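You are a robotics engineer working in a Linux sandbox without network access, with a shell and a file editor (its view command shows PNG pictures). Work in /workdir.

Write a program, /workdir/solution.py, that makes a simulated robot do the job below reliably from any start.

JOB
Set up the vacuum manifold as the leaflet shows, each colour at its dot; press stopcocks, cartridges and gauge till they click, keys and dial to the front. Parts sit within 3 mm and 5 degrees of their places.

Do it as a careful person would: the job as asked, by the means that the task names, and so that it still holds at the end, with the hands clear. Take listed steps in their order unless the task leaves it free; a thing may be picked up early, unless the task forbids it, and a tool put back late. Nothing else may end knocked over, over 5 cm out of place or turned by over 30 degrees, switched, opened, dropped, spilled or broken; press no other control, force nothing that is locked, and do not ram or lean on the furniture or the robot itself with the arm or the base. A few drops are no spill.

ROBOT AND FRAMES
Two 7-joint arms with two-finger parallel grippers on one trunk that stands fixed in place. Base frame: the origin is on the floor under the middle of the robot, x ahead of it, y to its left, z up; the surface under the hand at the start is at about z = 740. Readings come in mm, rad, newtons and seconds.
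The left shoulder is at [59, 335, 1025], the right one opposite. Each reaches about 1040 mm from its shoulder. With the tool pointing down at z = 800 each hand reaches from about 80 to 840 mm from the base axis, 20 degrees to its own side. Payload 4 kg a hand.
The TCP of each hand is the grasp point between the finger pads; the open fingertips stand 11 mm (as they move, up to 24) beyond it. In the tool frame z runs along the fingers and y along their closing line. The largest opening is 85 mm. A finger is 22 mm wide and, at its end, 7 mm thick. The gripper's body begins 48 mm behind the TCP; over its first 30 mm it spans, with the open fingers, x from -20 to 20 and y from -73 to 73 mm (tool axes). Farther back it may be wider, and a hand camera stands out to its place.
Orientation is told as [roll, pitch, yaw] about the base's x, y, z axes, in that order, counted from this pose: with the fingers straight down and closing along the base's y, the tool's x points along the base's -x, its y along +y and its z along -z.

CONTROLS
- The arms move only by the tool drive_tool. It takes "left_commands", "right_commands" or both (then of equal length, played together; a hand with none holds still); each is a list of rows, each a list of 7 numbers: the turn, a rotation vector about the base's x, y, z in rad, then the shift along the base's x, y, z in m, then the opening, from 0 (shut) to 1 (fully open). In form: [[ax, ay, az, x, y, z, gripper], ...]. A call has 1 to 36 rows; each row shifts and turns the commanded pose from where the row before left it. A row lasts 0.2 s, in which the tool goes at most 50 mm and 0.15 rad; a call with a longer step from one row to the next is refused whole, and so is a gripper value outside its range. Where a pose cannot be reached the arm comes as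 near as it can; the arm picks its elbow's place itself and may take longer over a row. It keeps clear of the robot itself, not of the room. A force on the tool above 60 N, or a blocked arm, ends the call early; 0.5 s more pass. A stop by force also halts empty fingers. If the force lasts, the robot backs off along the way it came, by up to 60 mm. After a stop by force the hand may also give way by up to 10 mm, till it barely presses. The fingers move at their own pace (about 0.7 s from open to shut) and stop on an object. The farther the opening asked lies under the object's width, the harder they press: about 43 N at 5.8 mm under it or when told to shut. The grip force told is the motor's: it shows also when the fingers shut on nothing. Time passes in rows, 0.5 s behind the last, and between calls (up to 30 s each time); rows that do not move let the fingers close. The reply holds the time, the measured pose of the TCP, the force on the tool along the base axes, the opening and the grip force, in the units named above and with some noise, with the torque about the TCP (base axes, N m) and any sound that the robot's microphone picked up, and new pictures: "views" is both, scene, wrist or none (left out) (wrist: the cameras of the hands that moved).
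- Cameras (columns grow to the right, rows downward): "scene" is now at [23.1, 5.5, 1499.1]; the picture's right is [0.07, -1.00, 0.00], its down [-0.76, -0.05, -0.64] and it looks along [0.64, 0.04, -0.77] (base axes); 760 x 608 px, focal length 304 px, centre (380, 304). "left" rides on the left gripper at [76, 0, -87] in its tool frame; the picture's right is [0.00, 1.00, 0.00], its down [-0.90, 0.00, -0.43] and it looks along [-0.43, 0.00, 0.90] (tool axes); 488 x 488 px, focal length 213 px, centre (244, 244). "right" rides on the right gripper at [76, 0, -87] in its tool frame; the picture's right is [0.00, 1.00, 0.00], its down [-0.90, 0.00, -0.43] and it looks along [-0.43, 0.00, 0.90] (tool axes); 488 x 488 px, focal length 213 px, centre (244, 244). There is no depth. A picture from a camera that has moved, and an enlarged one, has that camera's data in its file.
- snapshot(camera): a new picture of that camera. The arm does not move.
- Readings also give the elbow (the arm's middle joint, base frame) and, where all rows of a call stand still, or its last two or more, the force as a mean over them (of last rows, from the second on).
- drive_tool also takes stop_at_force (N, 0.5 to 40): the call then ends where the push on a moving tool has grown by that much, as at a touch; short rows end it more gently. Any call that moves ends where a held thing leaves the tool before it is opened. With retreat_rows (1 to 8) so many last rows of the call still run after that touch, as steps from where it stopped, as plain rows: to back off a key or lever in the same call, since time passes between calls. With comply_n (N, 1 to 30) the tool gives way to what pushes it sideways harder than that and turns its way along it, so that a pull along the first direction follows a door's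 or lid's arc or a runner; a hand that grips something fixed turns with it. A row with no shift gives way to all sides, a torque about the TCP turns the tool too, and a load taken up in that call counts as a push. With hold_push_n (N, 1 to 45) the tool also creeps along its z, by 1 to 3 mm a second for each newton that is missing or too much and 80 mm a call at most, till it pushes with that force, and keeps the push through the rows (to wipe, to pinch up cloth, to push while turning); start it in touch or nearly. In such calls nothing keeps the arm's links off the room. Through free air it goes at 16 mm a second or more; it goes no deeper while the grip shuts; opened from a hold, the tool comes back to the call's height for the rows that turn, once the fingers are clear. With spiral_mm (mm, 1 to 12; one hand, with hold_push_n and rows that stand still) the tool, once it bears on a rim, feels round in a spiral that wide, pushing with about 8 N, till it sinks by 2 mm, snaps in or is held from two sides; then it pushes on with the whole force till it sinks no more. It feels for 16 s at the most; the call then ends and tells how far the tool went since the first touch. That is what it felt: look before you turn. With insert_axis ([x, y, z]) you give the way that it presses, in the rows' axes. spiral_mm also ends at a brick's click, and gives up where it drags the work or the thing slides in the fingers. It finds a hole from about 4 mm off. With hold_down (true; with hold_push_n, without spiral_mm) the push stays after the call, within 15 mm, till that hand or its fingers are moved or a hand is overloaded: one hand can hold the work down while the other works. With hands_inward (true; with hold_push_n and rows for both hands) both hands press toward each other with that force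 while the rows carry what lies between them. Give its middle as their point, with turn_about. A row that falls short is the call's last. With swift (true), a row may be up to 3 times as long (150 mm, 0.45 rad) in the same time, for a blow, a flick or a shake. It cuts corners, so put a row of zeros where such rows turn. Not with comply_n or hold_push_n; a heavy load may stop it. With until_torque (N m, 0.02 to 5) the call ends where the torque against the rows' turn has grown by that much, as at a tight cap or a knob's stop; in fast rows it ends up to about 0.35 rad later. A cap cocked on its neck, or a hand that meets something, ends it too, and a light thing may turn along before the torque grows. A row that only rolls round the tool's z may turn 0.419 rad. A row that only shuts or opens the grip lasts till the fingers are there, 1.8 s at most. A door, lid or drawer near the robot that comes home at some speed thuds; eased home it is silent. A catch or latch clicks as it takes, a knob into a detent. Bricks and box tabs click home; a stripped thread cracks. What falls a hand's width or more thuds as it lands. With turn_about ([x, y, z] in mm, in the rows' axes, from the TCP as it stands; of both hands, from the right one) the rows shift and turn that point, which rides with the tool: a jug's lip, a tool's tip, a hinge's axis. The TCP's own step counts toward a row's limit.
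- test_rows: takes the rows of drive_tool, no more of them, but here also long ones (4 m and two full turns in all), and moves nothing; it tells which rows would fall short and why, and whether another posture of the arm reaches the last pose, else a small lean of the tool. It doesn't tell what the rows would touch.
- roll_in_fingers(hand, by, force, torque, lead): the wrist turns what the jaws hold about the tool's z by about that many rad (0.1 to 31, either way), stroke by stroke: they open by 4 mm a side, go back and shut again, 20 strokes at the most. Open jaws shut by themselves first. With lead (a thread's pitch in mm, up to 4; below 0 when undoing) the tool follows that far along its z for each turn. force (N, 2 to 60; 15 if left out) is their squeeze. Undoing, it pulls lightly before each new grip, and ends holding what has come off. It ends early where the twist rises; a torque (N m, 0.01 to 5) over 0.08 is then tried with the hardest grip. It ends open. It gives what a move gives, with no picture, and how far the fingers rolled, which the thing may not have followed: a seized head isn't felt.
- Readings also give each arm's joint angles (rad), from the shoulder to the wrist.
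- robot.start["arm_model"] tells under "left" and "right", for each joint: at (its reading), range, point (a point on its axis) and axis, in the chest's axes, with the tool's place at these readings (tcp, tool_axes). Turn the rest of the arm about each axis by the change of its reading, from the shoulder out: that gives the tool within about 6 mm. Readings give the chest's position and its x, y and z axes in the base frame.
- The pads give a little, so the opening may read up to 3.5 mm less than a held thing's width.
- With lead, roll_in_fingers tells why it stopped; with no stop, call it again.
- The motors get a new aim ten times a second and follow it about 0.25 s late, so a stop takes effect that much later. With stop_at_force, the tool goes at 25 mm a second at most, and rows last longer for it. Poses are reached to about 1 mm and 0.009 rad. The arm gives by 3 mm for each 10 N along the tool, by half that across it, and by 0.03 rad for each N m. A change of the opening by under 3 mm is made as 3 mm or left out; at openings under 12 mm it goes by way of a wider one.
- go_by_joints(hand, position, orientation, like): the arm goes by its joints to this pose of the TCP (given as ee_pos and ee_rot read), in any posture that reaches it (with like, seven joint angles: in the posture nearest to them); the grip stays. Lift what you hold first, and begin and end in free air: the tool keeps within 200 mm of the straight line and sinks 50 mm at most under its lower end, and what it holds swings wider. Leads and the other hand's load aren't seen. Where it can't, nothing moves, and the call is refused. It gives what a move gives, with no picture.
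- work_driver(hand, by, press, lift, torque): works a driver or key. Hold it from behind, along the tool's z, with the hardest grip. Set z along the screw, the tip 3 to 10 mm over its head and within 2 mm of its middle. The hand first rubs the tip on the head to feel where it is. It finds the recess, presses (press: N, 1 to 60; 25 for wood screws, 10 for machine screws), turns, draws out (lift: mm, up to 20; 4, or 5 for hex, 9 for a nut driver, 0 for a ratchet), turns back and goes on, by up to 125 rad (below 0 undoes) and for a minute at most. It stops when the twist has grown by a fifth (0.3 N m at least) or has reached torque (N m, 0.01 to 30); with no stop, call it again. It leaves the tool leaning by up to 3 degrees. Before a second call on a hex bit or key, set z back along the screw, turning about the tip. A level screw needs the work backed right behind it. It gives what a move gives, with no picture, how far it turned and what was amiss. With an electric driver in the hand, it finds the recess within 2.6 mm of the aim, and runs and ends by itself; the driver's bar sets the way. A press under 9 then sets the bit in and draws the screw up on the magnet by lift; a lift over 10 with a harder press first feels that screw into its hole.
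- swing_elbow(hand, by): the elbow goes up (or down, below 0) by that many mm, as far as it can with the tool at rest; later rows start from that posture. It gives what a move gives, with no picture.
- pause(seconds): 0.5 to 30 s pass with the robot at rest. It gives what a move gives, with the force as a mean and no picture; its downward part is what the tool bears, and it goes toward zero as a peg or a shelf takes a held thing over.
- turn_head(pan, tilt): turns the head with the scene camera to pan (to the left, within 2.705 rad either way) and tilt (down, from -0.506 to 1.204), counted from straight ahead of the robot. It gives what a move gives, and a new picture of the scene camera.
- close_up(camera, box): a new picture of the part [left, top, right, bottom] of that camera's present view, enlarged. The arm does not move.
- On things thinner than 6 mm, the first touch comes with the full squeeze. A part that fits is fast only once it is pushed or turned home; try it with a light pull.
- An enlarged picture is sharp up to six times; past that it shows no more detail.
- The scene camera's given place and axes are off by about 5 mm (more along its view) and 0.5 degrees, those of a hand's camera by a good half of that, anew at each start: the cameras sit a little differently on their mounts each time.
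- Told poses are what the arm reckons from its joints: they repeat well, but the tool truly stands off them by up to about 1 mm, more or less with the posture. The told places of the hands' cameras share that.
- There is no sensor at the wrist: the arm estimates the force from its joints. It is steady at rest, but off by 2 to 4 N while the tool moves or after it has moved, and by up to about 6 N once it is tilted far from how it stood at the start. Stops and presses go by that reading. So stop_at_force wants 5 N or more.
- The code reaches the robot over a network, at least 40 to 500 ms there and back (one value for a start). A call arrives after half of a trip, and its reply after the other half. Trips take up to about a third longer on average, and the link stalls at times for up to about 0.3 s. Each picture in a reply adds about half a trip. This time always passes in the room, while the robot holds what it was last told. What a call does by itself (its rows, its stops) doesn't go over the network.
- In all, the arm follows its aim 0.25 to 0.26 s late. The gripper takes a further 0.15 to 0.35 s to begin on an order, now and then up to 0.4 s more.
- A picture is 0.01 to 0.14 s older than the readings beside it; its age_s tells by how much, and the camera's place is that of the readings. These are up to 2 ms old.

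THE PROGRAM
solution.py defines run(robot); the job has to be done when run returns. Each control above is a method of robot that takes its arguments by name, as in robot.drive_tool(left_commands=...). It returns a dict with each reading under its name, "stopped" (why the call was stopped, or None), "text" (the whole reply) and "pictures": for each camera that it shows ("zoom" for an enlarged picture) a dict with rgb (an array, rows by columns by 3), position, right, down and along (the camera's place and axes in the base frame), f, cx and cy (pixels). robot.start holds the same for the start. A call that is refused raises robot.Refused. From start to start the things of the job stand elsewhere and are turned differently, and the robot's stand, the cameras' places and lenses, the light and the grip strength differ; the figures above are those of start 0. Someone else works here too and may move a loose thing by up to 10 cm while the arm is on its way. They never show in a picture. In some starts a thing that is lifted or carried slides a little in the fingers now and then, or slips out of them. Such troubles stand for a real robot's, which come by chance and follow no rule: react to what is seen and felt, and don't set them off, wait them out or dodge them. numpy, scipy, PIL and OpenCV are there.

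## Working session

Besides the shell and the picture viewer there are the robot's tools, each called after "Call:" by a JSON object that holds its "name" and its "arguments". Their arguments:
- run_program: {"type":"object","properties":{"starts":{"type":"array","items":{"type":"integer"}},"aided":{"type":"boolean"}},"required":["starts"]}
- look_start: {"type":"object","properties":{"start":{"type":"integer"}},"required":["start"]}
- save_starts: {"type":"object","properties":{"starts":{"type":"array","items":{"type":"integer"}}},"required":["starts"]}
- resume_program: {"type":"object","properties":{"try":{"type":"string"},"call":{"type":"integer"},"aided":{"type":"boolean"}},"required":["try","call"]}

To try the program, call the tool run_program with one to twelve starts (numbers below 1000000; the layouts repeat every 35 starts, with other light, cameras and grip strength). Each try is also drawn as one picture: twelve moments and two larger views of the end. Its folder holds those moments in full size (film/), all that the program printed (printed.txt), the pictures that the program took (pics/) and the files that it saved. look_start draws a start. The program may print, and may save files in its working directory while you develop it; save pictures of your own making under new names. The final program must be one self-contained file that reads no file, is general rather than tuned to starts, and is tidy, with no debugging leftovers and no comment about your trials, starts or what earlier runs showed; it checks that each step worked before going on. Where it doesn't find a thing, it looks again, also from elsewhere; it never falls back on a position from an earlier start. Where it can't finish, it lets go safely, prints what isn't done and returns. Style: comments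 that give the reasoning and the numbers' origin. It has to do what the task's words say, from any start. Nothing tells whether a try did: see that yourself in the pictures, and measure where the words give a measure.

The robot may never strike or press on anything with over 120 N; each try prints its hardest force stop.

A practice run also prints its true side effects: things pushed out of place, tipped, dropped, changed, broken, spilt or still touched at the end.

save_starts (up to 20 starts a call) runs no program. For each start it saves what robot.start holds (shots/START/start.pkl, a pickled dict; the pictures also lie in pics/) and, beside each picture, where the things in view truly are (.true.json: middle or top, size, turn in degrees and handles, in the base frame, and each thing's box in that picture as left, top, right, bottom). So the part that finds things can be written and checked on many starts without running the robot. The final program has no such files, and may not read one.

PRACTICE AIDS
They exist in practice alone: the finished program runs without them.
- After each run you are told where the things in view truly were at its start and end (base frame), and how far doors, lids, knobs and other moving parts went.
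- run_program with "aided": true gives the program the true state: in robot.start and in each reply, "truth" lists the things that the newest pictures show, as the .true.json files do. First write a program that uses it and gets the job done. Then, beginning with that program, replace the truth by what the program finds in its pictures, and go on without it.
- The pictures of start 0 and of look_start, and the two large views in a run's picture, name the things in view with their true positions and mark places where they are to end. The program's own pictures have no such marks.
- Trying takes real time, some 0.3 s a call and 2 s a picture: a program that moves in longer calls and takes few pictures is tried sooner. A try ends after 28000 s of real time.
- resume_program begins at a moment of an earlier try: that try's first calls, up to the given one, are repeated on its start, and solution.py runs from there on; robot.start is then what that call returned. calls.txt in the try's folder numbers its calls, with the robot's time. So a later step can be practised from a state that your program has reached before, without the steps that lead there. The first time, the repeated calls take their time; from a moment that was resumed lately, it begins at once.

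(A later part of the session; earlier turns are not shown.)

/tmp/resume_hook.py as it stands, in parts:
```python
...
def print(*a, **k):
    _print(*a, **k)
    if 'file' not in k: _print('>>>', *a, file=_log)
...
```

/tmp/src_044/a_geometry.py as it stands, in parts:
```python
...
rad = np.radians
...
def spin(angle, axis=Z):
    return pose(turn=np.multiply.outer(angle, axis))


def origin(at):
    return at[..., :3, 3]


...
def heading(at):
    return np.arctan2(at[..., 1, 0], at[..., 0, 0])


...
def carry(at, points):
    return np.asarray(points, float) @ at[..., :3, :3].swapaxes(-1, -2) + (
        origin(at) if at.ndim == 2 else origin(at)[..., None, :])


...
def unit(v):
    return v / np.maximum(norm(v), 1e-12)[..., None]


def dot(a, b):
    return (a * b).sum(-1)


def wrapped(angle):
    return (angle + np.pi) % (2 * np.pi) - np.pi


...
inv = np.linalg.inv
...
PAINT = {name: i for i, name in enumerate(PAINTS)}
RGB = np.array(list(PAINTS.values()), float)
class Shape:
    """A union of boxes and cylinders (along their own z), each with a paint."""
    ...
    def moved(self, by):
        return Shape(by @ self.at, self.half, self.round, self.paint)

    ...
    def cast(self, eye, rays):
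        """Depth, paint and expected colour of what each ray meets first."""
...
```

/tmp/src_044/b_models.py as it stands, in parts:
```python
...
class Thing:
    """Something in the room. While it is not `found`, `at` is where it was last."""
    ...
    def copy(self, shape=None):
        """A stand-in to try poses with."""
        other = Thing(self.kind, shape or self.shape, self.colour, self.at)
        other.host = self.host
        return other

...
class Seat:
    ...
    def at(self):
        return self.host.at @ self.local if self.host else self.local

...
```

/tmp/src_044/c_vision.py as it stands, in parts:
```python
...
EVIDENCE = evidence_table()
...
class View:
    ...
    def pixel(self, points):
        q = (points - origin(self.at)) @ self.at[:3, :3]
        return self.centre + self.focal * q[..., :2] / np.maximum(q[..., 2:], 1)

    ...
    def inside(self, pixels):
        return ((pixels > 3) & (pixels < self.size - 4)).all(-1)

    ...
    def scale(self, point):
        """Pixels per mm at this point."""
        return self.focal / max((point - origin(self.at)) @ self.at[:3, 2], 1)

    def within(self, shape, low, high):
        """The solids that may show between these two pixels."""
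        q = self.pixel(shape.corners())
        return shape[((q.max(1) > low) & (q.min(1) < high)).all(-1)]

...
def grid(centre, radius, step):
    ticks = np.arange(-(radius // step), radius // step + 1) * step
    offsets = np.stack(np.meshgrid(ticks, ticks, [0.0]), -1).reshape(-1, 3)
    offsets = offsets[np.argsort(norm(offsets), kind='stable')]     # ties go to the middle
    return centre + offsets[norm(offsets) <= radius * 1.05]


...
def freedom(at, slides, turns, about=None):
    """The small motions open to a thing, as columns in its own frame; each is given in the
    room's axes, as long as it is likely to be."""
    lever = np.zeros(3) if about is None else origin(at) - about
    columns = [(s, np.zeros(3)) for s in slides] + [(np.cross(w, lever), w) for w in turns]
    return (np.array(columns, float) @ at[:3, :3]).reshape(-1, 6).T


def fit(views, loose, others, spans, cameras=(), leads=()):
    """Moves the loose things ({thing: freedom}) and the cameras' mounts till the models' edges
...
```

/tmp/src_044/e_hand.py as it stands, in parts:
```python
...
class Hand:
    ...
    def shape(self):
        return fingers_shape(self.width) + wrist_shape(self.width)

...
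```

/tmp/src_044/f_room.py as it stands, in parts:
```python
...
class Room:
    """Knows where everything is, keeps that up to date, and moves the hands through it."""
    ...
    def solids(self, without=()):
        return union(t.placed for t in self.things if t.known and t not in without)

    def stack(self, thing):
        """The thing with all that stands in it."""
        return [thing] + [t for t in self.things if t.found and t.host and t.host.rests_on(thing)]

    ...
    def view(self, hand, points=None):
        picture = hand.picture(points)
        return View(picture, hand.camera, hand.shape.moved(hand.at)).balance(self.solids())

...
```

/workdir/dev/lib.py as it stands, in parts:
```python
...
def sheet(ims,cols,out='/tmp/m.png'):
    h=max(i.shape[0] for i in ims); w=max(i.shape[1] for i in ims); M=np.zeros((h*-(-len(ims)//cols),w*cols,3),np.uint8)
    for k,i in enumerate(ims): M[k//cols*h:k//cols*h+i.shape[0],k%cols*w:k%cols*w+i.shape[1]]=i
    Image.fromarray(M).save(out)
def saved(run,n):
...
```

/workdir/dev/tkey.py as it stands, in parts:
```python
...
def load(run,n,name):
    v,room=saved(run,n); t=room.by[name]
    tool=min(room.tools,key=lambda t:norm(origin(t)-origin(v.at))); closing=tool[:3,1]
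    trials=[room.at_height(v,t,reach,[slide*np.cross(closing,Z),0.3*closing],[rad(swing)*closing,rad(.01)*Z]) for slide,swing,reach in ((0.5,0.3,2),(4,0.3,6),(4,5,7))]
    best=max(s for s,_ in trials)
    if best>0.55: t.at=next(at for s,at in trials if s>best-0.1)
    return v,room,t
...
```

```bash
cd /workdir && cat > dev/tkey2.py <<'EOF'
import sys,pickle; sys.path.insert(0,'/workdir/dev'); from lib import *
variants={'old':Room.find_key}
exec(open(sys.argv[1]).read())
C=pickle.load(open('/tmp/keycases.pkl','rb')); only=sys.argv[2] if len(sys.argv)>2 else ''
E={k:[] for k in variants}
for run,n,name,true,home in C:
    if only not in name: continue
    v,room=saved(run,n); t=room.by[name]
    if run=='044_start45' and 'black' in name:
        h=np.degrees(heading(room.tools[0]))
        if n==381: h0=h
        true={381:-91.5,387:-91.5+h-h0,412:-114.5,418:-100.5}[n]
    ref=np.degrees(heading(home)) if true is None else true
    row={}
    for k,f in variants.items():
        errs=[]
        for off in (0,-11,20):
            start=home@spin(rad(ref+off)-heading(home)); t.at=start
            errs.append(np.degrees(wrapped(heading(f(room,v,t,start,rad(32)))-rad(ref))))
        row[k]=np.array(errs); E[k].append(errs)
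    if max(abs(r).max() for r in row.values())>3:
        print(run[:3],run[9:],n,name[:5],'behind %3.0f'%np.degrees(np.arcsin(unit(carry(inv(home),origin(v.at)))[1])),'T' if true is not None else ' ',*[f'{k} {np.round(r).astype(int)}' for k,r in row.items()])
for k,e in E.items(): e=abs(np.array(e)); print(k,'n>3.5',(e>3.5).sum(0),'n>6',(e>6).sum(0),'rms(<6)',np.sqrt((e[e<6]**2).mean()).round(2))
EOF
cat > /tmp/v1.py <<'EOF'
def make(slack,sheen,prior=0):
  def find_key(self, view, stopcock, at, within):
        eye, middle, key = origin(view.at), carry(at, 17 * Z), stopcock.shape[-2:]
        q = view.pixel(middle) + grid(0 * Z, 21, 0.4)[:, :2] * view.scale(middle)
        q = np.rint(q[view.inside(q)]).astype(int)
        if not len(q):
            return at
        rays, label = view.rays(q), view.labels[q[:, 1], q[:, 0]]
        others = self.solids([stopcock]) + view.blind + stopcock.shape[:-2].moved(at)
        depth, paint, _ = view.within(others, q.min(0), q.max(0)).cast(eye, rays)
        own=EVIDENCE[PAINT[stopcock.colour]].copy()
        if stopcock.colour=='black' and sheen is not None: own[[PAINT['grey'],PAINT['glass']]]=sheen
        behind=EVIDENCE[paint, label]
        if slack:
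            b=view.blind; near=np.isfinite(Shape(b.at,b.half+slack,b.round,b.paint).cast(eye,rays)[0])
            behind=np.where(near,np.maximum(behind,EVIDENCE[PAINT['hand'],label]),behind)
        worth = 0.4 ** 2 * (own[label] - behind) / 2
        turns = np.arange(-within, within + 0.01, rad(2))
        areas = np.array([worth @ (key.moved(at @ spin(turn)).cast(eye, rays)[0] < depth) for turn in turns])
        if areas.max() < 1.5:       # it is hidden, so it gets the least turn that would hide it
            return at @ spin(turns[(areas - 20 * abs(turns)).argmax()])
        peak = turns[areas.argmax()]
        aside = wrapped(turns - peak)
        weights = np.maximum(areas - 0.7 * areas.max(), 0) * (abs(aside) < rad(15))
        return at @ spin(peak + np.average(aside, weights=weights))
  return find_key
variants.update(s15=make(1.5,None),sh=make(0,0.5),s1sh=make(1,0.5),s15sh=make(1.5,0.5),s15sh0=make(1.5,0))
EOF
time python3 dev/tkey2.py /tmp/v1.py black
```

```text
041 10 342 black behind  31   old [0 0 0] s15 [0 0 0] sh [17 16 17] s1sh [-12 -12  -5] s15sh [-12 -12  -5] s15sh0 [-10 -11  -4]
042 5 344 black behind  31   old [-26 -27   1] s15 [1 1 1] sh [13 13 13] s1sh [12 13 12] s15sh [12 13 12] s15sh0 [12 12 12]
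042 5 349 black behind  27   old [ 27 -11  27] s15 [ 27 -11  27] sh [ 27 -11  27] s1sh [ 27 -11  27] s15sh [ 27 -11  27] s15sh0 [ 27 -11  27]
042 5 354 black behind  31   old [-27 -27   1] s15 [1 1 1] sh [-19 -20  12] s1sh [-14 -14  11] s15sh [-14 -14  11] s15sh0 [-13 -13  10]
043 12 312 black behind  24   old [-12 -12 -12] s15 [-12 -12 -11] sh [-12 -12 -12] s1sh [-12 -12 -12] s15sh [-12 -11 -11] s15sh0 [-12 -11 -11]
043 14 332 black behind -38   old [-2 -3 -2] s15 [-2 -2 -2] sh [-2 -4 -2] s1sh [-2 -4 -2] s15sh [-2 -4 -2] s15sh0 [-2 -3 -2]
043 18 314 black behind  20   old [ 0  1 42] s15 [ 0  1 42] sh [0 0 0] s1sh [0 0 0] s15sh [0 0 0] s15sh0 [0 1 0]
044 36 348 black behind  32   old [-21 -21 -12] s15 [-19 -19 -12] sh [-21 -21 -12] s1sh [-19 -18 -12] s15sh [-18 -18 -12] s15sh0 [-19 -19 -12]
044 45 381 black behind  25 T old [27 21 28] s15 [1 1 1] sh [0 0 0] s1sh [0 0 0] s15sh [0 0 0] s15sh0 [1 1 1]
044 45 387 black behind  22 T old [32  0 39] s15 [1 0 1] sh [32  0 39] s1sh [0 0 0] s15sh [0 0 0] s15sh0 [0 0 0]
044 45 412 black behind  19 T old [10  9 10] s15 [5 4 5] sh [8 8 8] s1sh [4 4 4] s15sh [3 3 3] s15sh0 [4 4 4]
044 45 418 black behind  23 T old [10 10 10] s15 [4 3 4] sh [7 8 7] s1sh [4 4 4] s15sh [3 3 3] s15sh0 [3 3 3]
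044 49 343 black behind -39   old [-2 -2 -2] s15 [-2 -2 -2] sh [-5 -4 -3] s1sh [-4 -4 -3] s15sh [-4 -4 -3] s15sh0 [-3 -3 -2]
044 9 394 black behind  25   old [0 0 0] s15 [0 0 0] sh [-10 -12  -6] s1sh [-10  -8  -6] s15sh [-10  -8  -6] s15sh0 [-2 -1 -1]
038 9 375 black behind  24   old [0 0 0] s15 [0 0 0] sh [-13 -13  -6] s1sh [-10 -11  -6] s15sh [-10 -11  -6] s15sh0 [-2 -1 -1]
old n>3.5 [9 8 8] n>6 [9 8 8] rms(<6) 1.03
s15 n>3.5 [5 4 6] n>6 [3 3 4] rms(<6) 1.38
sh n>3.5 [12 12 11] n>6 [11 10  9] rms(<6) 1.46
s1sh n>3.5 [11 12 10] n>6 [8 8 5] rms(<6) 1.79
s15sh n>3.5 [ 9 10  8] n>6 [8 8 5] rms(<6) 1.66
s15sh0 n>3.5 [7 7 7] n>6 [6 6 5] rms(<6) 1.43
real	2m6.541s
user	2m2.671s
sys	0m2.279s
```

```bash
cd /workdir && cat > /tmp/t3.py <<'EOF'
import sys,pickle; sys.path.insert(0,'/workdir/dev'); from lib import *
C={(c[0],c[1]):c for c in pickle.load(open('/tmp/keycases.pkl','rb'))}
A=[];B=[];D=[]
for run,n in (('041_start10',342),('042_start5',344),('043_start12',312),('044_start36',348),('044_start9',394),('043_start18',314),('044_start49',343)):
    v,room=saved(run,n); t=room.by['black stopcock']; t.at=C[run,n][4]
    c=v.pixel(carry(t.at,(0,-6,20))).astype(int); r=68
    def crop(a): 
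        a=np.pad(a,((r,r),(r,r),(0,0))); return cv2.resize(a[c[1]:c[1]+2*r,c[0]:c[0]+2*r],None,fx=2,fy=2,interpolation=cv2.INTER_NEAREST)
    A.append(crop(np.clip(v.rgb*1.3,0,255).astype(np.uint8))); B.append(crop(LAB[v.labels].astype(np.uint8)))
    q=np.stack(np.meshgrid(np.arange(488),np.arange(488)),-1)[max(c[1]-r,0):c[1]+r,c[0]-r:c[0]+r]; sc=room.solids([t])+v.blind+t.placed
    _,p,_=v.within(sc,q.reshape(-1,2).min(0),q.reshape(-1,2).max(0)).cast(origin(v.at),v.rays(q.reshape(-1,2)))
    D.append(cv2.resize(LAB[p].reshape(*q.shape[:2],3).astype(np.uint8),None,fx=2,fy=2,interpolation=cv2.INTER_NEAREST))
sheet(A+B+D,7)
EOF
python3 /tmp/t3.py; grep -A8 "^348 close" runs/044_start36/log.txt | cut -c1-140;  grep -A10 "^312 close" runs/043_start12/log.txt | cut -c1-140
```

```text
348 close_up {'camera': 'right', 'box': [160, 187, 322, 349]}
   fit plate q0.67 d [0.1 0.1 0. ] [0.  0.  0.1] at [429.7 102.3 819. ] 1.6 | err [0.7 1.3 0.1] yaw -0 tilt 0/0
   search plate 21 0.29 [429.6  98.2 819. ]
   fit plate q0.68 d [0.1 4.1 0. ] [ 0.   0.  -2.9] at [429.7 102.3 819. ] 1.6 | err [0.7 1.3 0.1] yaw -0 tilt 0/0
   fit black stopcock q0.67 d [ 0.1  0.8 -0.1] [0.1 0.  1. ] at [476.8 109.5 849.5] 2.8 
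   fit black stopcock q0.65 d [0.1 0.9 0. ] [0.2 0.  1.1] at [476.8 109.6 849.5] 2.9 
   fit black stopcock q0.66 d [ 0.1  1.4 -0. ] [1.4 0.  1.8] at [476.8 110.1 849.5] 3.5 
== approach right cpu80
349 t653 r drive 8 [  1.3 -11.3  10.6] at [478.5, 97.5, 895.8] F [-0.7, 0.8, -1.8] w 13.7 38.7
312 close_up {'camera': 'left', 'box': [162, 187, 324, 349]}
   fit plate q0.75 d [-0.1 -0.  -0. ] [ 0.  0. -0.] at [525.1  97.4 819. ] 170.7 | err [ 0.1 -1.6  0. ] yaw -0 tilt 0/0
   search plate 21 0.28 [525.2  97.4 819. ]
   fit plate q0.75 d [-0.1 -0.  -0. ] [ 0.  0. -0.] at [525.1  97.4 819. ] 170.7 | err [ 0.1 -1.6  0. ] yaw -0 tilt 0/0
   fit black stopcock q0.49 d [ 0.3  0.  -0. ] [-0.2  0.  -0.3] at [477.  100.4 848.8] 170.8 
   fit black stopcock q0.48 d [ 0.3  0.  -0. ] [-0.2  0.  -0.2] at [477.  100.4 848.8] 170.9 
   fit black stopcock q0.49 d [ 0.3 -0.  -0. ] [-0.4  0.1  0.1] at [477.  100.3 848.8] 171.2 
== approach left cpu80
313 t643 l drive 7 [ 1.4 10.3 11.2] at [478.4, 113.0, 899.5] F [-0.6, -0.1, 0.9] w 13.2 37.3
314 close_up {'camera': 'left', 'box': [164, 179, 326, 341]}
   fit plate q0.64 d [-0.3 -0.1 -0. ] [ 0.   0.  -0.3] at [524.8  97.2 819. ] 170.5 | err [-0.2 -1.8  0. ] yaw -1 tilt 0/0
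```

View /tmp/m.png

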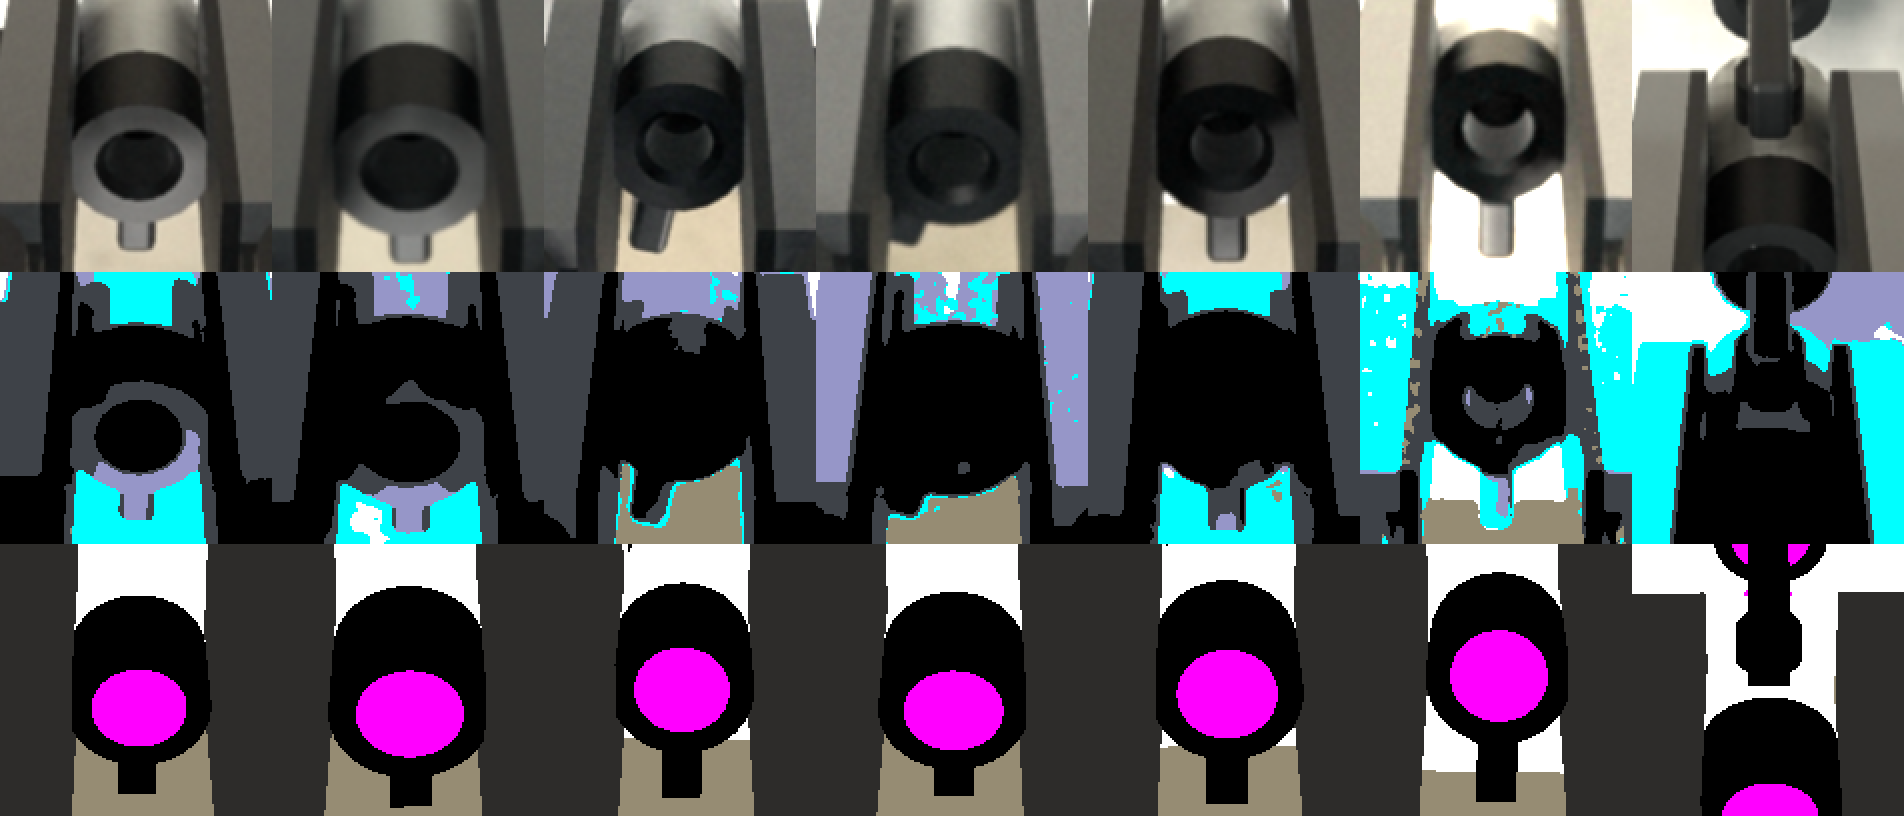

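```bash
cd /workdir && python3 - <<'EOF'
import re
s=open('dev/tkey2.py').read()
s=s.replace("    ref=np.degrees(heading(home)) if true is None else true\n","""    ref=np.degrees(heading(home)) if true is None else true
    ref+={('043_start12',312):-12,('044_start36',348):-21,('042_start5',349):27}.get((run,n),0)
""")
open('dev/tkey2.py','w').write(s)
EOF
cat > /tmp/v2.py <<'EOF'
_cache={}
def make(slack,mid,wl,wc,clip=9):
  def find_key(self, view, stopcock, at, within):
        turns = np.arange(-within, within + 0.01, rad(2))
        k=(id(view),at.tobytes())
        if k not in _cache:
            if len(_cache)>3: _cache.clear()
            eye, middle, key = origin(view.at), carry(at, 17 * Z), stopcock.shape[-2:]
            q = view.pixel(middle) + grid(0 * Z, 21, 0.4)[:, :2] * view.scale(middle)
            q = np.rint(q[view.inside(q)]).astype(int)
            rays, label, rgb = view.rays(q), view.labels[q[:, 1], q[:, 0]], view.rgb[q[:, 1], q[:, 0]]
            others = self.solids([stopcock]) + view.blind + stopcock.shape[:-2].moved(at)
            depth, paint, exp = view.within(others, q.min(0), q.max(0)).cast(eye, rays)
            M=np.array([key.moved(at @ spin(turn)).cast(eye, rays)[0] < depth for turn in turns])
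            b=view.blind; near={s:np.isfinite(Shape(b.at,b.half+s,b.round,b.paint).cast(eye,rays)[0]) for s in (1,1.5,2)}
            _cache[k]=label,rgb,paint,exp,M,near
        label,rgb,paint,exp,M,near=_cache[k]; near=near[slack]
        behind=EVIDENCE[paint, label]
        behind=np.where(near,np.maximum(behind,EVIDENCE[PAINT['hand'],label]),behind)
        wlab=(EVIDENCE[PAINT[stopcock.colour], label] - behind) / 2
        bg=rgb.copy()
        for p in np.unique(paint):
            m=(paint==p)&~near&M.any(0)
            if m.sum()>20 and p!=PAINT['any']: bg[paint==p]=np.median(rgb[m],0)
            else: bg[paint==p]=RGB[PAINT[stopcock.colour]]
        d=RGB[PAINT[stopcock.colour]]-bg
        wcon=np.clip((dot(rgb-bg,d)-mid*dot(d,d))/(dot(d,d)+40**2)*2,-clip,clip)
        wcon=np.where(near,np.minimum(wcon,0),wcon)
        worth = 0.4 ** 2 * (wl*wlab+wc*wcon)
        areas = M@worth
        self.info=areas.max()
        if areas.max() < 1.5:       # it is hidden, so it gets the least turn that would hide it
            return at @ spin(turns[(areas - 20 * abs(turns)).argmax()])
        peak = turns[areas.argmax()]
        aside = wrapped(turns - peak)
        weights = np.maximum(areas - 0.7 * areas.max(), 0) * (abs(aside) < rad(15))
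        return at @ spin(peak + np.average(aside, weights=weights))
  return find_key
variants.pop('old')
variants.update(l=make(1.5,0,1,0),c=make(1.5,.25,0,1),c1=make(1,.25,0,1),cc=make(1,.25,0,1,.5),lc=make(1.5,.25,.5,.5),lc1=make(1,.25,.5,.5))
EOF
time python3 dev/tkey2.py /tmp/v2.py
```

```text
040 3 333 blue  behind   7 T l [ 0  1 20] c [  0 -11  20] c1 [  0 -11  20] cc [  0 -11  20] lc [ 0 -5 20] lc1 [ 0 -5 20]
040 7 300 yello behind -32 T l [0 0 0] c [12 13 14] c1 [14 13 14] cc [ 2  1 20] lc [2 2 2] lc1 [2 2 2]
040 7 355 blue  behind   1 T l [ 0  1 20] c [ 0 -3 20] c1 [-2 -1 -2] cc [ 0 -3 20] lc [ 0  1 20] lc1 [ 0  1 20]
040 7 375 blue  behind -31 T l [1 1 1] c [ 2  1 14] c1 [ 2  1 12] cc [ 2  1 12] lc [2 2 3] lc1 [2 2 2]
040 8 343 blue  behind   0 T l [12 13 20] c [ 0 -1 20] c1 [ 0 -1 20] cc [ 0 -1 20] lc [ 2  3 20] lc1 [ 2  3 20]
041 10 373 blue  behind  -0 T l [6 6 6] c [-22 -11  52] c1 [-22 -13  52] cc [-30 -11  52] lc [4 5 3] lc1 [4 5 4]
041 2 300 yello behind -55 T l [0 0 0] c [0 1 2] c1 [0 1 2] cc [ 0 -1  4] lc [0 0 0] lc1 [0 0 0]
041 2 363 blue  behind   7 T l [-12 -11 -12] c [  0 -11   0] c1 [  0 -11  10] cc [  0 -11  10] lc [ -8 -11 -10] lc1 [ -8 -11 -10]
041 2 384 blue  behind -25 T l [ 0 -1  0] c [  0 -43  46] c1 [  0 -43  46] cc [  0 -43  44] lc [-1 -1 -1] lc1 [-1 -1 -1]
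041 2 408 blue  behind -25 T l [2 2 2] c [ 2 -1 16] c1 [ 2 -1 18] cc [ 0 -1 18] lc [3 3 5] lc1 [3 3 5]
041 3 274 green behind  33 T l [-4 -4 -4] c [ 0 -1  3] c1 [1 1 9] cc [ 1  1 10] lc [-3 -3 -1] lc1 [-2 -1  2]
041 3 279 green behind  31 T l [-4 -3 -4] c [-1 -1 20] c1 [0 0 9] cc [ 0  0 20] lc [-4 -3 20] lc1 [-3 -3 20]
041 3 385 blue  behind   7 T l [ 0 -3 20] c [  0 -11  20] c1 [  0 -11  20] cc [  0 -11  20] lc [ 0 -5 20] lc1 [ 0 -5 20]
041 4 390 blue  behind   6 T l [ 0 -5 20] c [  0 -11  20] c1 [  0 -11  20] cc [  0 -11  20] lc [ 0 -5 20] lc1 [ 0 -5 20]
041 6 218 red s behind  32 T l [1 0 1] c [ 1  1 28] c1 [ 1  1 28] cc [ 1  1 28] lc [1 1 0] lc1 [1 1 0]
041 6 363 blue  behind   6 T l [  0 -11   4] c [  0 -11  12] c1 [  0 -11  12] cc [  0 -11  14] lc [  0 -11   6] lc1 [  0 -11   6]
042 0 361 blue  behind   7 T l [ 0 -3 20] c [ 0 -7 20] c1 [ 0 -7 20] cc [  0 -11  20] lc [ 0 -3 20] lc1 [ 0 -3 20]
042 1 295 yello behind  39 T l [1 2 1] c [ 0 -9 20] c1 [ 0 -9 20] cc [ 0 -9 20] lc [1 2 1] lc1 [1 2 1]
042 1 360 blue  behind  -1 T l [-2 -2 -1] c [-32  -1  48] c1 [-31 -41  48] cc [-32 -41  48] lc [-10   0  -9] lc1 [-21  -4  -9]
042 1 386 blue  behind -32 T l [1 1 1] c [-26 -28 -12] c1 [-26 -30 -12] cc [-22 -23  36] lc [0 0 0] lc1 [ 0  0 -1]
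042 11 360 blue  behind   0 T l [2 2 2] c [ 3  2 20] c1 [ 3  2 22] cc [ 2  1 22] lc [2 2 4] lc1 [2 2 4]
042 12 363 blue  behind   6 T l [  0 -11  20] c [ 0 -9 20] c1 [ 0 -9 20] cc [ 0 -9 20] lc [  0 -11  20] lc1 [  0 -11  20]
042 12 385 blue  behind -32 T l [0 0 0] c [2 1 8] c1 [2 3 4] cc [3 3 8] lc [2 2 3] lc1 [2 2 2]
042 5 229 red s behind   6 T l [ 0 -9 20] c [  0 -11  20] c1 [  0 -11  20] cc [  0 -11  20] lc [ 0 -9 20] lc1 [ 0 -9 20]
042 5 383 blue  behind   7 T l [  0 -11  20] c [  0 -11  20] c1 [  0 -11  20] cc [  0 -11  20] lc [  0 -11  20] lc1 [  0 -11  20]
042 5 408 blue  behind  24 T l [-3 -3 -3] c [-1 -1  1] c1 [-2 -2  4] cc [-1 -1  3] lc [-2 -2  0] lc1 [-2 -2  1]
042 5 413 blue  behind  23 T l [ 0 -3 20] c [1 0 2] c1 [ 1  0 13] cc [ 1  1 20] lc [ 0  0 20] lc1 [ 0  0 20]
042 5 418 blue  behind  23 T l [0 0 0] c [0 0 1] c1 [ 0  0 11] cc [ 0  0 20] lc [0 0 0] lc1 [0 0 8]
042 6 313 yello behind   9 T l [ 0 -3 20] c [ 0 -9 20] c1 [ 0 -9 20] cc [ 0 -9 20] lc [ 0 -3 20] lc1 [ 0 -3 20]
042 6 395 blue  behind   4 T l [  0 -11  12] c [  0 -11  16] c1 [  0 -11  16] cc [  0 -11  16] lc [  0 -11  16] lc1 [  0 -11  16]
043 12 348 blue  behind   2 T l [ 0 -1 20] c [ 0 -1 20] c1 [1 1 1] cc [ 0 -1 20] lc [ 0 -1 20] lc1 [ 0 -1 20]
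043 12 368 blue  behind -31 T l [-1 -1 -1] c [ 0  1 10] c1 [0 1 8] cc [ 0  0 12] lc [1 1 1] lc1 [0 1 1]
043 13 370 blue  behind   6 T l [  0 -11  20] c [  0 -11  20] c1 [-13 -13  20] cc [  0 -11  20] lc [  0 -11  20] lc1 [  0 -11  20]
043 13 392 blue  behind -32 T l [-1 -1 -1] c [ 0  1 10] c1 [ 2  1 10] cc [1 1 5] lc [1 1 1] lc1 [1 1 1]
043 14 245 red s behind -38 T l [0 0 0] c [4 1 6] c1 [2 1 4] cc [0 1 6] lc [2 2 2] lc1 [2 2 2]
043 14 278 green behind -38 T l [0 0 0] c [28 20 27] c1 [29 21 29] cc [12 13 24] lc [6 7 7] lc1 [3 5 6]
043 14 307 yello behind -38 T l [-1 -1 -1] c [4 7 4] c1 [4 5 4] cc [ 4  7 20] lc [2 2 2] lc1 [2 2 1]
043 14 370 blue  behind   3 T l [  0 -11   4] c [  0 -11  12] c1 [  0 -11   3] cc [  0 -11   8] lc [  0 -11   4] lc1 [  0 -11   4]
043 14 395 blue  behind -32 T l [0 0 0] c [10  9 10] c1 [12 13 12] cc [ 0 -1 20] lc [3 4 4] lc1 [4 4 4]
043 15 305 yello behind  25 T l [0 0 0] c [ 0 -1 38] c1 [ 0 -1 38] cc [ 0 -1 38] lc [0 0 0] lc1 [0 0 0]
043 15 389 blue  behind   7 T l [  0 -11  20] c [  0 -11   6] c1 [  0 -11   6] cc [  0 -11  16] lc [  0 -11  16] lc1 [  0 -11  16]
043 16 275 green behind -37 T l [0 0 0] c [23 18 24] c1 [21 19 27] cc [16 15 18] lc [ 5  8 10] lc1 [1 2 5]
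043 16 379 blue  behind  -2 T l [ 0 -1  0] c [ -2 -11  -2] c1 [ -6 -11  -2] cc [ -6 -11  -6] lc [  0 -11   0] lc1 [  0 -11   0]
043 16 400 blue  behind -33 T l [1 1 1] c [10  9 30] c1 [10 11 30] cc [ 0  1 20] lc [3 4 4] lc1 [2 3 3]
043 18 261 green behind  25 T l [3 4 3] c [-1 -1 -1] c1 [-1 -1 -1] cc [-1 -1 -1] lc [0 0 0] lc1 [0 0 0]
043 18 314 black behind  20   l [ 0  1 42] c [0 0 0] c1 [0 0 0] cc [0 0 0] lc [0 0 0] lc1 [0 0 0]
043 18 349 blue  behind   2 T l [4 4 4] c [ 0 -5 20] c1 [ 0 -5 20] cc [ 0 -5 20] lc [4 4 4] lc1 [5 4 5]
043 19 272 green behind -46 T l [-1 -1 -1] c [-1 -1 32] c1 [-1 -1 38] cc [ 0  0 41] lc [-1 -1  1] lc1 [-1 -1  0]
043 19 397 blue  behind -40 T l [0 0 0] c [ 2 -1 28] c1 [ 2 -1 28] cc [ 0 -1 28] lc [0 0 1] lc1 [0 0 0]
044 17 378 blue  behind   7 T l [  4 -11  20] c [ 0 -3 20] c1 [ 0 -3 20] cc [ 0 -5 20] lc [ 0 -7 20] lc1 [ 0 -7 20]
044 17 405 blue  behind -32 T l [0 0 0] c [ 8  9 10] c1 [ 2 11 12] cc [ 0  1 12] lc [3 2 3] lc1 [2 2 2]
044 36 312 yello behind  39 T l [0 0 0] c [  0 -11  20] c1 [  0 -11  20] cc [  0 -11  20] lc [0 0 0] lc1 [0 0 0]
044 36 355 black behind  29   l [2 2 2] c [3 4 3] c1 [3 3 3] cc [2 2 2] lc [2 2 2] lc1 [2 3 2]
044 36 389 blue  behind   0 T l [3 2 3] c [  6  -1 -12] c1 [ 32   1 -12] cc [32  1 50] lc [ 4  1 -8] lc1 [ 5  2 -8]
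044 36 413 blue  behind -32 T l [-1 -1 -1] c [-32 -32  32] c1 [-32 -34  32] cc [  0 -33  32] lc [-2 -2 -2] lc1 [-1 -1 -2]
044 37 360 blue  behind   7 T l [  0 -11   0] c [  0 -11  12] c1 [  0 -11  12] cc [  0 -11  12] lc [  0 -11   8] lc1 [  0 -11   8]
044 37 387 blue  behind -26 T l [1 1 1] c [ 2  1 10] c1 [2 2 2] cc [2 2 8] lc [2 2 2] lc1 [2 2 2]
044 38 274 green behind  25 T l [6 5 6] c [1 1 1] c1 [1 1 1] cc [1 1 1] lc [2 1 2] lc1 [2 1 2]
044 38 279 green behind  25 T l [4 5 4] c [0 1 0] c1 [0 1 0] cc [0 0 0] lc [0 1 0] lc1 [0 1 0]
044 38 381 blue  behind  -3 T l [0 0 0] c [ 0 -1 20] c1 [1 1 1] cc [1 0 1] lc [1 1 1] lc1 [1 0 1]
044 4 387 blue  behind   6 T l [ 0 -5 20] c [  0 -11  20] c1 [  0 -11  20] cc [  0 -11  20] lc [  0 -11  20] lc1 [  0 -11  20]
044 4 411 blue  behind  25 T l [4 5 4] c [0 0 0] c1 [0 0 0] cc [0 0 0] lc [0 1 0] lc1 [0 1 0]
044 43 406 blue  behind   0 T l [0 0 0] c [ 0 -5 52] c1 [-32  -4  52] cc [-32  -3  36] lc [ 0 -2 -6] lc1 [ 3 -2 -6]
044 43 437 blue  behind -33 T l [0 0 0] c [6 7 8] c1 [0 3 8] cc [ 0  1 20] lc [2 2 3] lc1 [2 2 2]
044 45 327 yello behind  -0 T l [-1 -1 -1] c [ 0  0 52] c1 [ 0  1 52] cc [ 2  1 20] lc [ 0 -1  0] lc1 [0 0 0]
044 45 412 black behind  19 T l [5 4 5] c [ 3  3 13] c1 [ 4  5 12] cc [ 3  3 13] lc [4 4 8] lc1 [5 5 8]
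044 45 418 black behind  23 T l [4 3 4] c [ 3  3 12] c1 [ 5  5 11] cc [ 4  4 14] lc [3 4 8] lc1 [6 5 9]
044 45 453 blue  behind  -1 T l [4 4 4] c [-32 -43  52] c1 [-32 -43  52] cc [-32 -43  52] lc [2 3 2] lc1 [2 3 2]
044 45 459 blue  behind   6 T l [3 4 3] c [ 0 -2 52] c1 [ 0 -2 52] cc [ 0 -7 52] lc [3 1 2] lc1 [3 1 3]
044 49 239 red s behind -39 T l [0 0 0] c [2 3 2] c1 [2 1 2] cc [0 1 2] lc [1 1 1] lc1 [0 0 1]
044 49 271 green behind -39 T l [0 0 0] c [26 21 28] c1 [32 21 30] cc [24 21 24] lc [3 3 3] lc1 [2 2 3]
044 49 307 yello behind -39 T l [-2 -2 -2] c [2 5 6] c1 [2 5 6] cc [ 0  1 20] lc [1 1 1] lc1 [1 0 0]
044 49 384 blue  behind  13 T l [  0 -11  20] c [  0 -11  20] c1 [  0 -11  20] cc [  0 -11  20] lc [  0 -11  20] lc1 [  0 -11  20]
044 49 413 blue  behind -33 T l [-1 -1 -1] c [8 9 8] c1 [10  9 10] cc [ 0 -1 20] lc [2 2 2] lc1 [2 2 2]
044 7 374 yello behind   2 T l [ 1 20  1] c [ 0  1 20] c1 [ 0  1 20] cc [ 0  1 20] lc [ 0  1 20] lc1 [0 1 1]
044 7 381 yello behind   4 T l [1 2 1] c [ 0  1 20] c1 [ 0  1 20] cc [ 0  1 20] lc [1 2 1] lc1 [1 2 1]
044 7 405 yello behind -31 T l [1 1 1] c [12 13 14] c1 [12 13 14] cc [ 0 13 20] lc [3 3 3] lc1 [3 3 3]
044 7 465 blue  behind   1 T l [  2 -11  20] c [ 0  0 20] c1 [0 1 1] cc [ 0 -1 20] lc [ 2 -1 20] lc1 [ 2 -1 20]
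044 7 485 blue  behind -32 T l [0 0 0] c [12 11 30] c1 [ 8 11 32] cc [ 0 13 24] lc [3 4 6] lc1 [2 3 5]
044 9 421 blue  behind  -0 T l [5 4 5] c [ 2  1 20] c1 [ 2  1 20] cc [ 2  1 20] lc [5 4 5] lc1 [5 4 5]
038 17 343 blue  behind  -1 T l [4 4 4] c [ 2  1 20] c1 [ 2  1 20] cc [ 2  1 20] lc [4 4 4] lc1 [4 4 4]
038 17 365 blue  behind -32 T l [0 0 0] c [ 2  1 10] c1 [ 2  1 12] cc [ 2  1 20] lc [3 3 3] lc1 [2 3 3]
038 7 290 yello behind  31 T l [0 0 0] c [  0 -11  32] c1 [  0 -11  32] cc [  0 -11  32] lc [0 0 0] lc1 [0 0 0]
038 7 312 yello behind -31 T l [0 0 0] c [ 0 11 12] c1 [12 11 12] cc [ 0 11 20] lc [2 2 2] lc1 [2 3 2]
038 7 362 blue  behind   2 T l [  0 -11  20] c [ 0 -1 20] c1 [0 0 1] cc [ 1 -1 20] lc [ 0  1 20] lc1 [ 0  1 20]
038 7 380 blue  behind -31 T l [0 0 0] c [10  9 29] c1 [10 11 31] cc [ 0  1 22] lc [4 4 4] lc1 [3 3 4]
038 9 403 blue  behind  -1 T l [3 3 3] c [ 0  1 20] c1 [ 0  1 20] cc [ 0  1 20] lc [3 3 3] lc1 [3 3 3]
l n>3.5 [15 30 36] n>6 [ 2 17 22] rms(<6) 1.47
c n>3.5 [20 44 73] n>6 [17 40 71] rms(<6) 1.04
c1 n>3.5 [23 45 71] n>6 [19 39 67] rms(<6) 1.1
cc n>3.5 [12 38 78] n>6 [ 9 35 74] rms(<6) 0.98
lc n>3.5 [12 29 42] n>6 [ 2 16 32] rms(<6) 1.45
lc1 n>3.5 [10 26 42] n>6 [ 2 14 31] rms(<6) 1.44
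real	2m58.054s
user	2m54.497s
sys	0m3.711s
```

```bash
cd /workdir && python3 - <<'EOF'
s=open('dev/tkey2.py').read()
s=s.replace("    ref=np.degrees(heading(home))","    if abs(np.degrees(np.arcsin(unit(carry(inv(home),origin(v.at)))[1])))<15: continue\n    ref=np.degrees(heading(home))")
s=s.replace(">3:",">4:")
open('dev/tkey2.py','w').write(s)
s=open('/tmp/v2.py').read()
s=s.replace("def make(slack,mid,wl,wc,clip=9):","def make(slack,mid,wl,wc,clip=9,top=0.7,edge=0):")
s=s.replace("0.7 * areas.max()","top * areas.max()")
s=s.replace("        return at @ spin(peak + np.average(aside, weights=weights))","""        at = at @ spin(peak + np.average(aside, weights=weights))
        if edge:
            k=Thing('key',stopcock.shape[-2:],stopcock.colour,at); span=max(int(0.9*view.scale(origin(at))),3)
            sh=fit([view],{k:freedom(at,[],[rad(edge)*at[:3,2]])},self.solids([stopcock])+stopcock.shape[:-2].moved(at),(span,span,3))[k]
            if sh>0.4: at=k.at
        return at""")
s=s[:s.index('variants.update')]+"variants.update(lc=make(1.5,.25,.5,.5),t9=make(1.5,.25,.5,.5,top=.88),l2c=make(1.5,.25,.67,.33,top=.8),le=make(1.5,.25,1,0,edge=3),lce=make(1.5,.25,.6,.4,edge=3))\n"
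open('/tmp/v3.py','w').write(s)
EOF
time python3 dev/tkey2.py /tmp/v3.py
```

```text
041 2 408 blue  behind -25 T lc [3 3 5] t9 [3 2 4] l2c [3 2 3] le [1 1 1] lce [1 1 1]
041 3 279 green behind  31 T lc [-4 -3 20] t9 [-4 -3 20] l2c [-4 -3 20] le [-3 -3 -3] lce [-3 -3 20]
042 5 413 blue  behind  23 T lc [ 0  0 20] t9 [ 0  0 20] l2c [ 0 -1 20] le [ 0 -3 20] lce [ 1  1 20]
043 14 278 green behind -38 T lc [6 7 7] t9 [6 7 9] l2c [2 2 3] le [0 0 0] lce [2 2 2]
043 16 275 green behind -37 T lc [ 5  8 10] t9 [ 1  9 14] l2c [0 0 0] le [1 1 1] lce [1 1 1]
043 18 314 black behind  20   lc [0 0 0] t9 [0 0 0] l2c [0 1 0] le [ 0  1 42] lce [0 0 0]
044 38 274 green behind  25 T lc [2 1 2] t9 [1 1 1] l2c [1 1 1] le [6 5 6] lce [1 1 1]
044 38 279 green behind  25 T lc [0 1 0] t9 [0 0 0] l2c [0 0 0] le [4 5 4] lce [0 0 0]
044 4 411 blue  behind  25 T lc [0 1 0] t9 [0 0 0] l2c [0 0 0] le [4 5 4] lce [0 0 0]
044 45 412 black behind  19 T lc [4 4 8] t9 [2 2 8] l2c [3 3 6] le [2 2 2] lce [2 2 7]
044 45 418 black behind  23 T lc [3 4 8] t9 [3 2 5] l2c [3 3 4] le [4 3 4] lce [3 4 7]
044 7 485 blue  behind -32 T lc [3 4 6] t9 [3 3 7] l2c [2 2 3] le [0 0 0] lce [3 3 3]
038 7 380 blue  behind -31 T lc [4 4 4] t9 [4 4 5] l2c [2 3 3] le [0 0 0] lce [3 3 3]
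lc n>3.5 [ 5  8 11] n>6 [0 2 6] rms(<6) 1.24
t9 n>3.5 [3 5 9] n>6 [1 2 6] rms(<6) 1.09
l2c n>3.5 [1 1 4] n>6 [0 0 3] rms(<6) 0.98
le n>3.5 [4 4 6] n>6 [0 0 2] rms(<6) 1.0
lce n>3.5 [0 1 4] n>6 [0 0 4] rms(<6) 0.82
real	2m52.295s
user	2m47.772s
sys	0m3.899s
```

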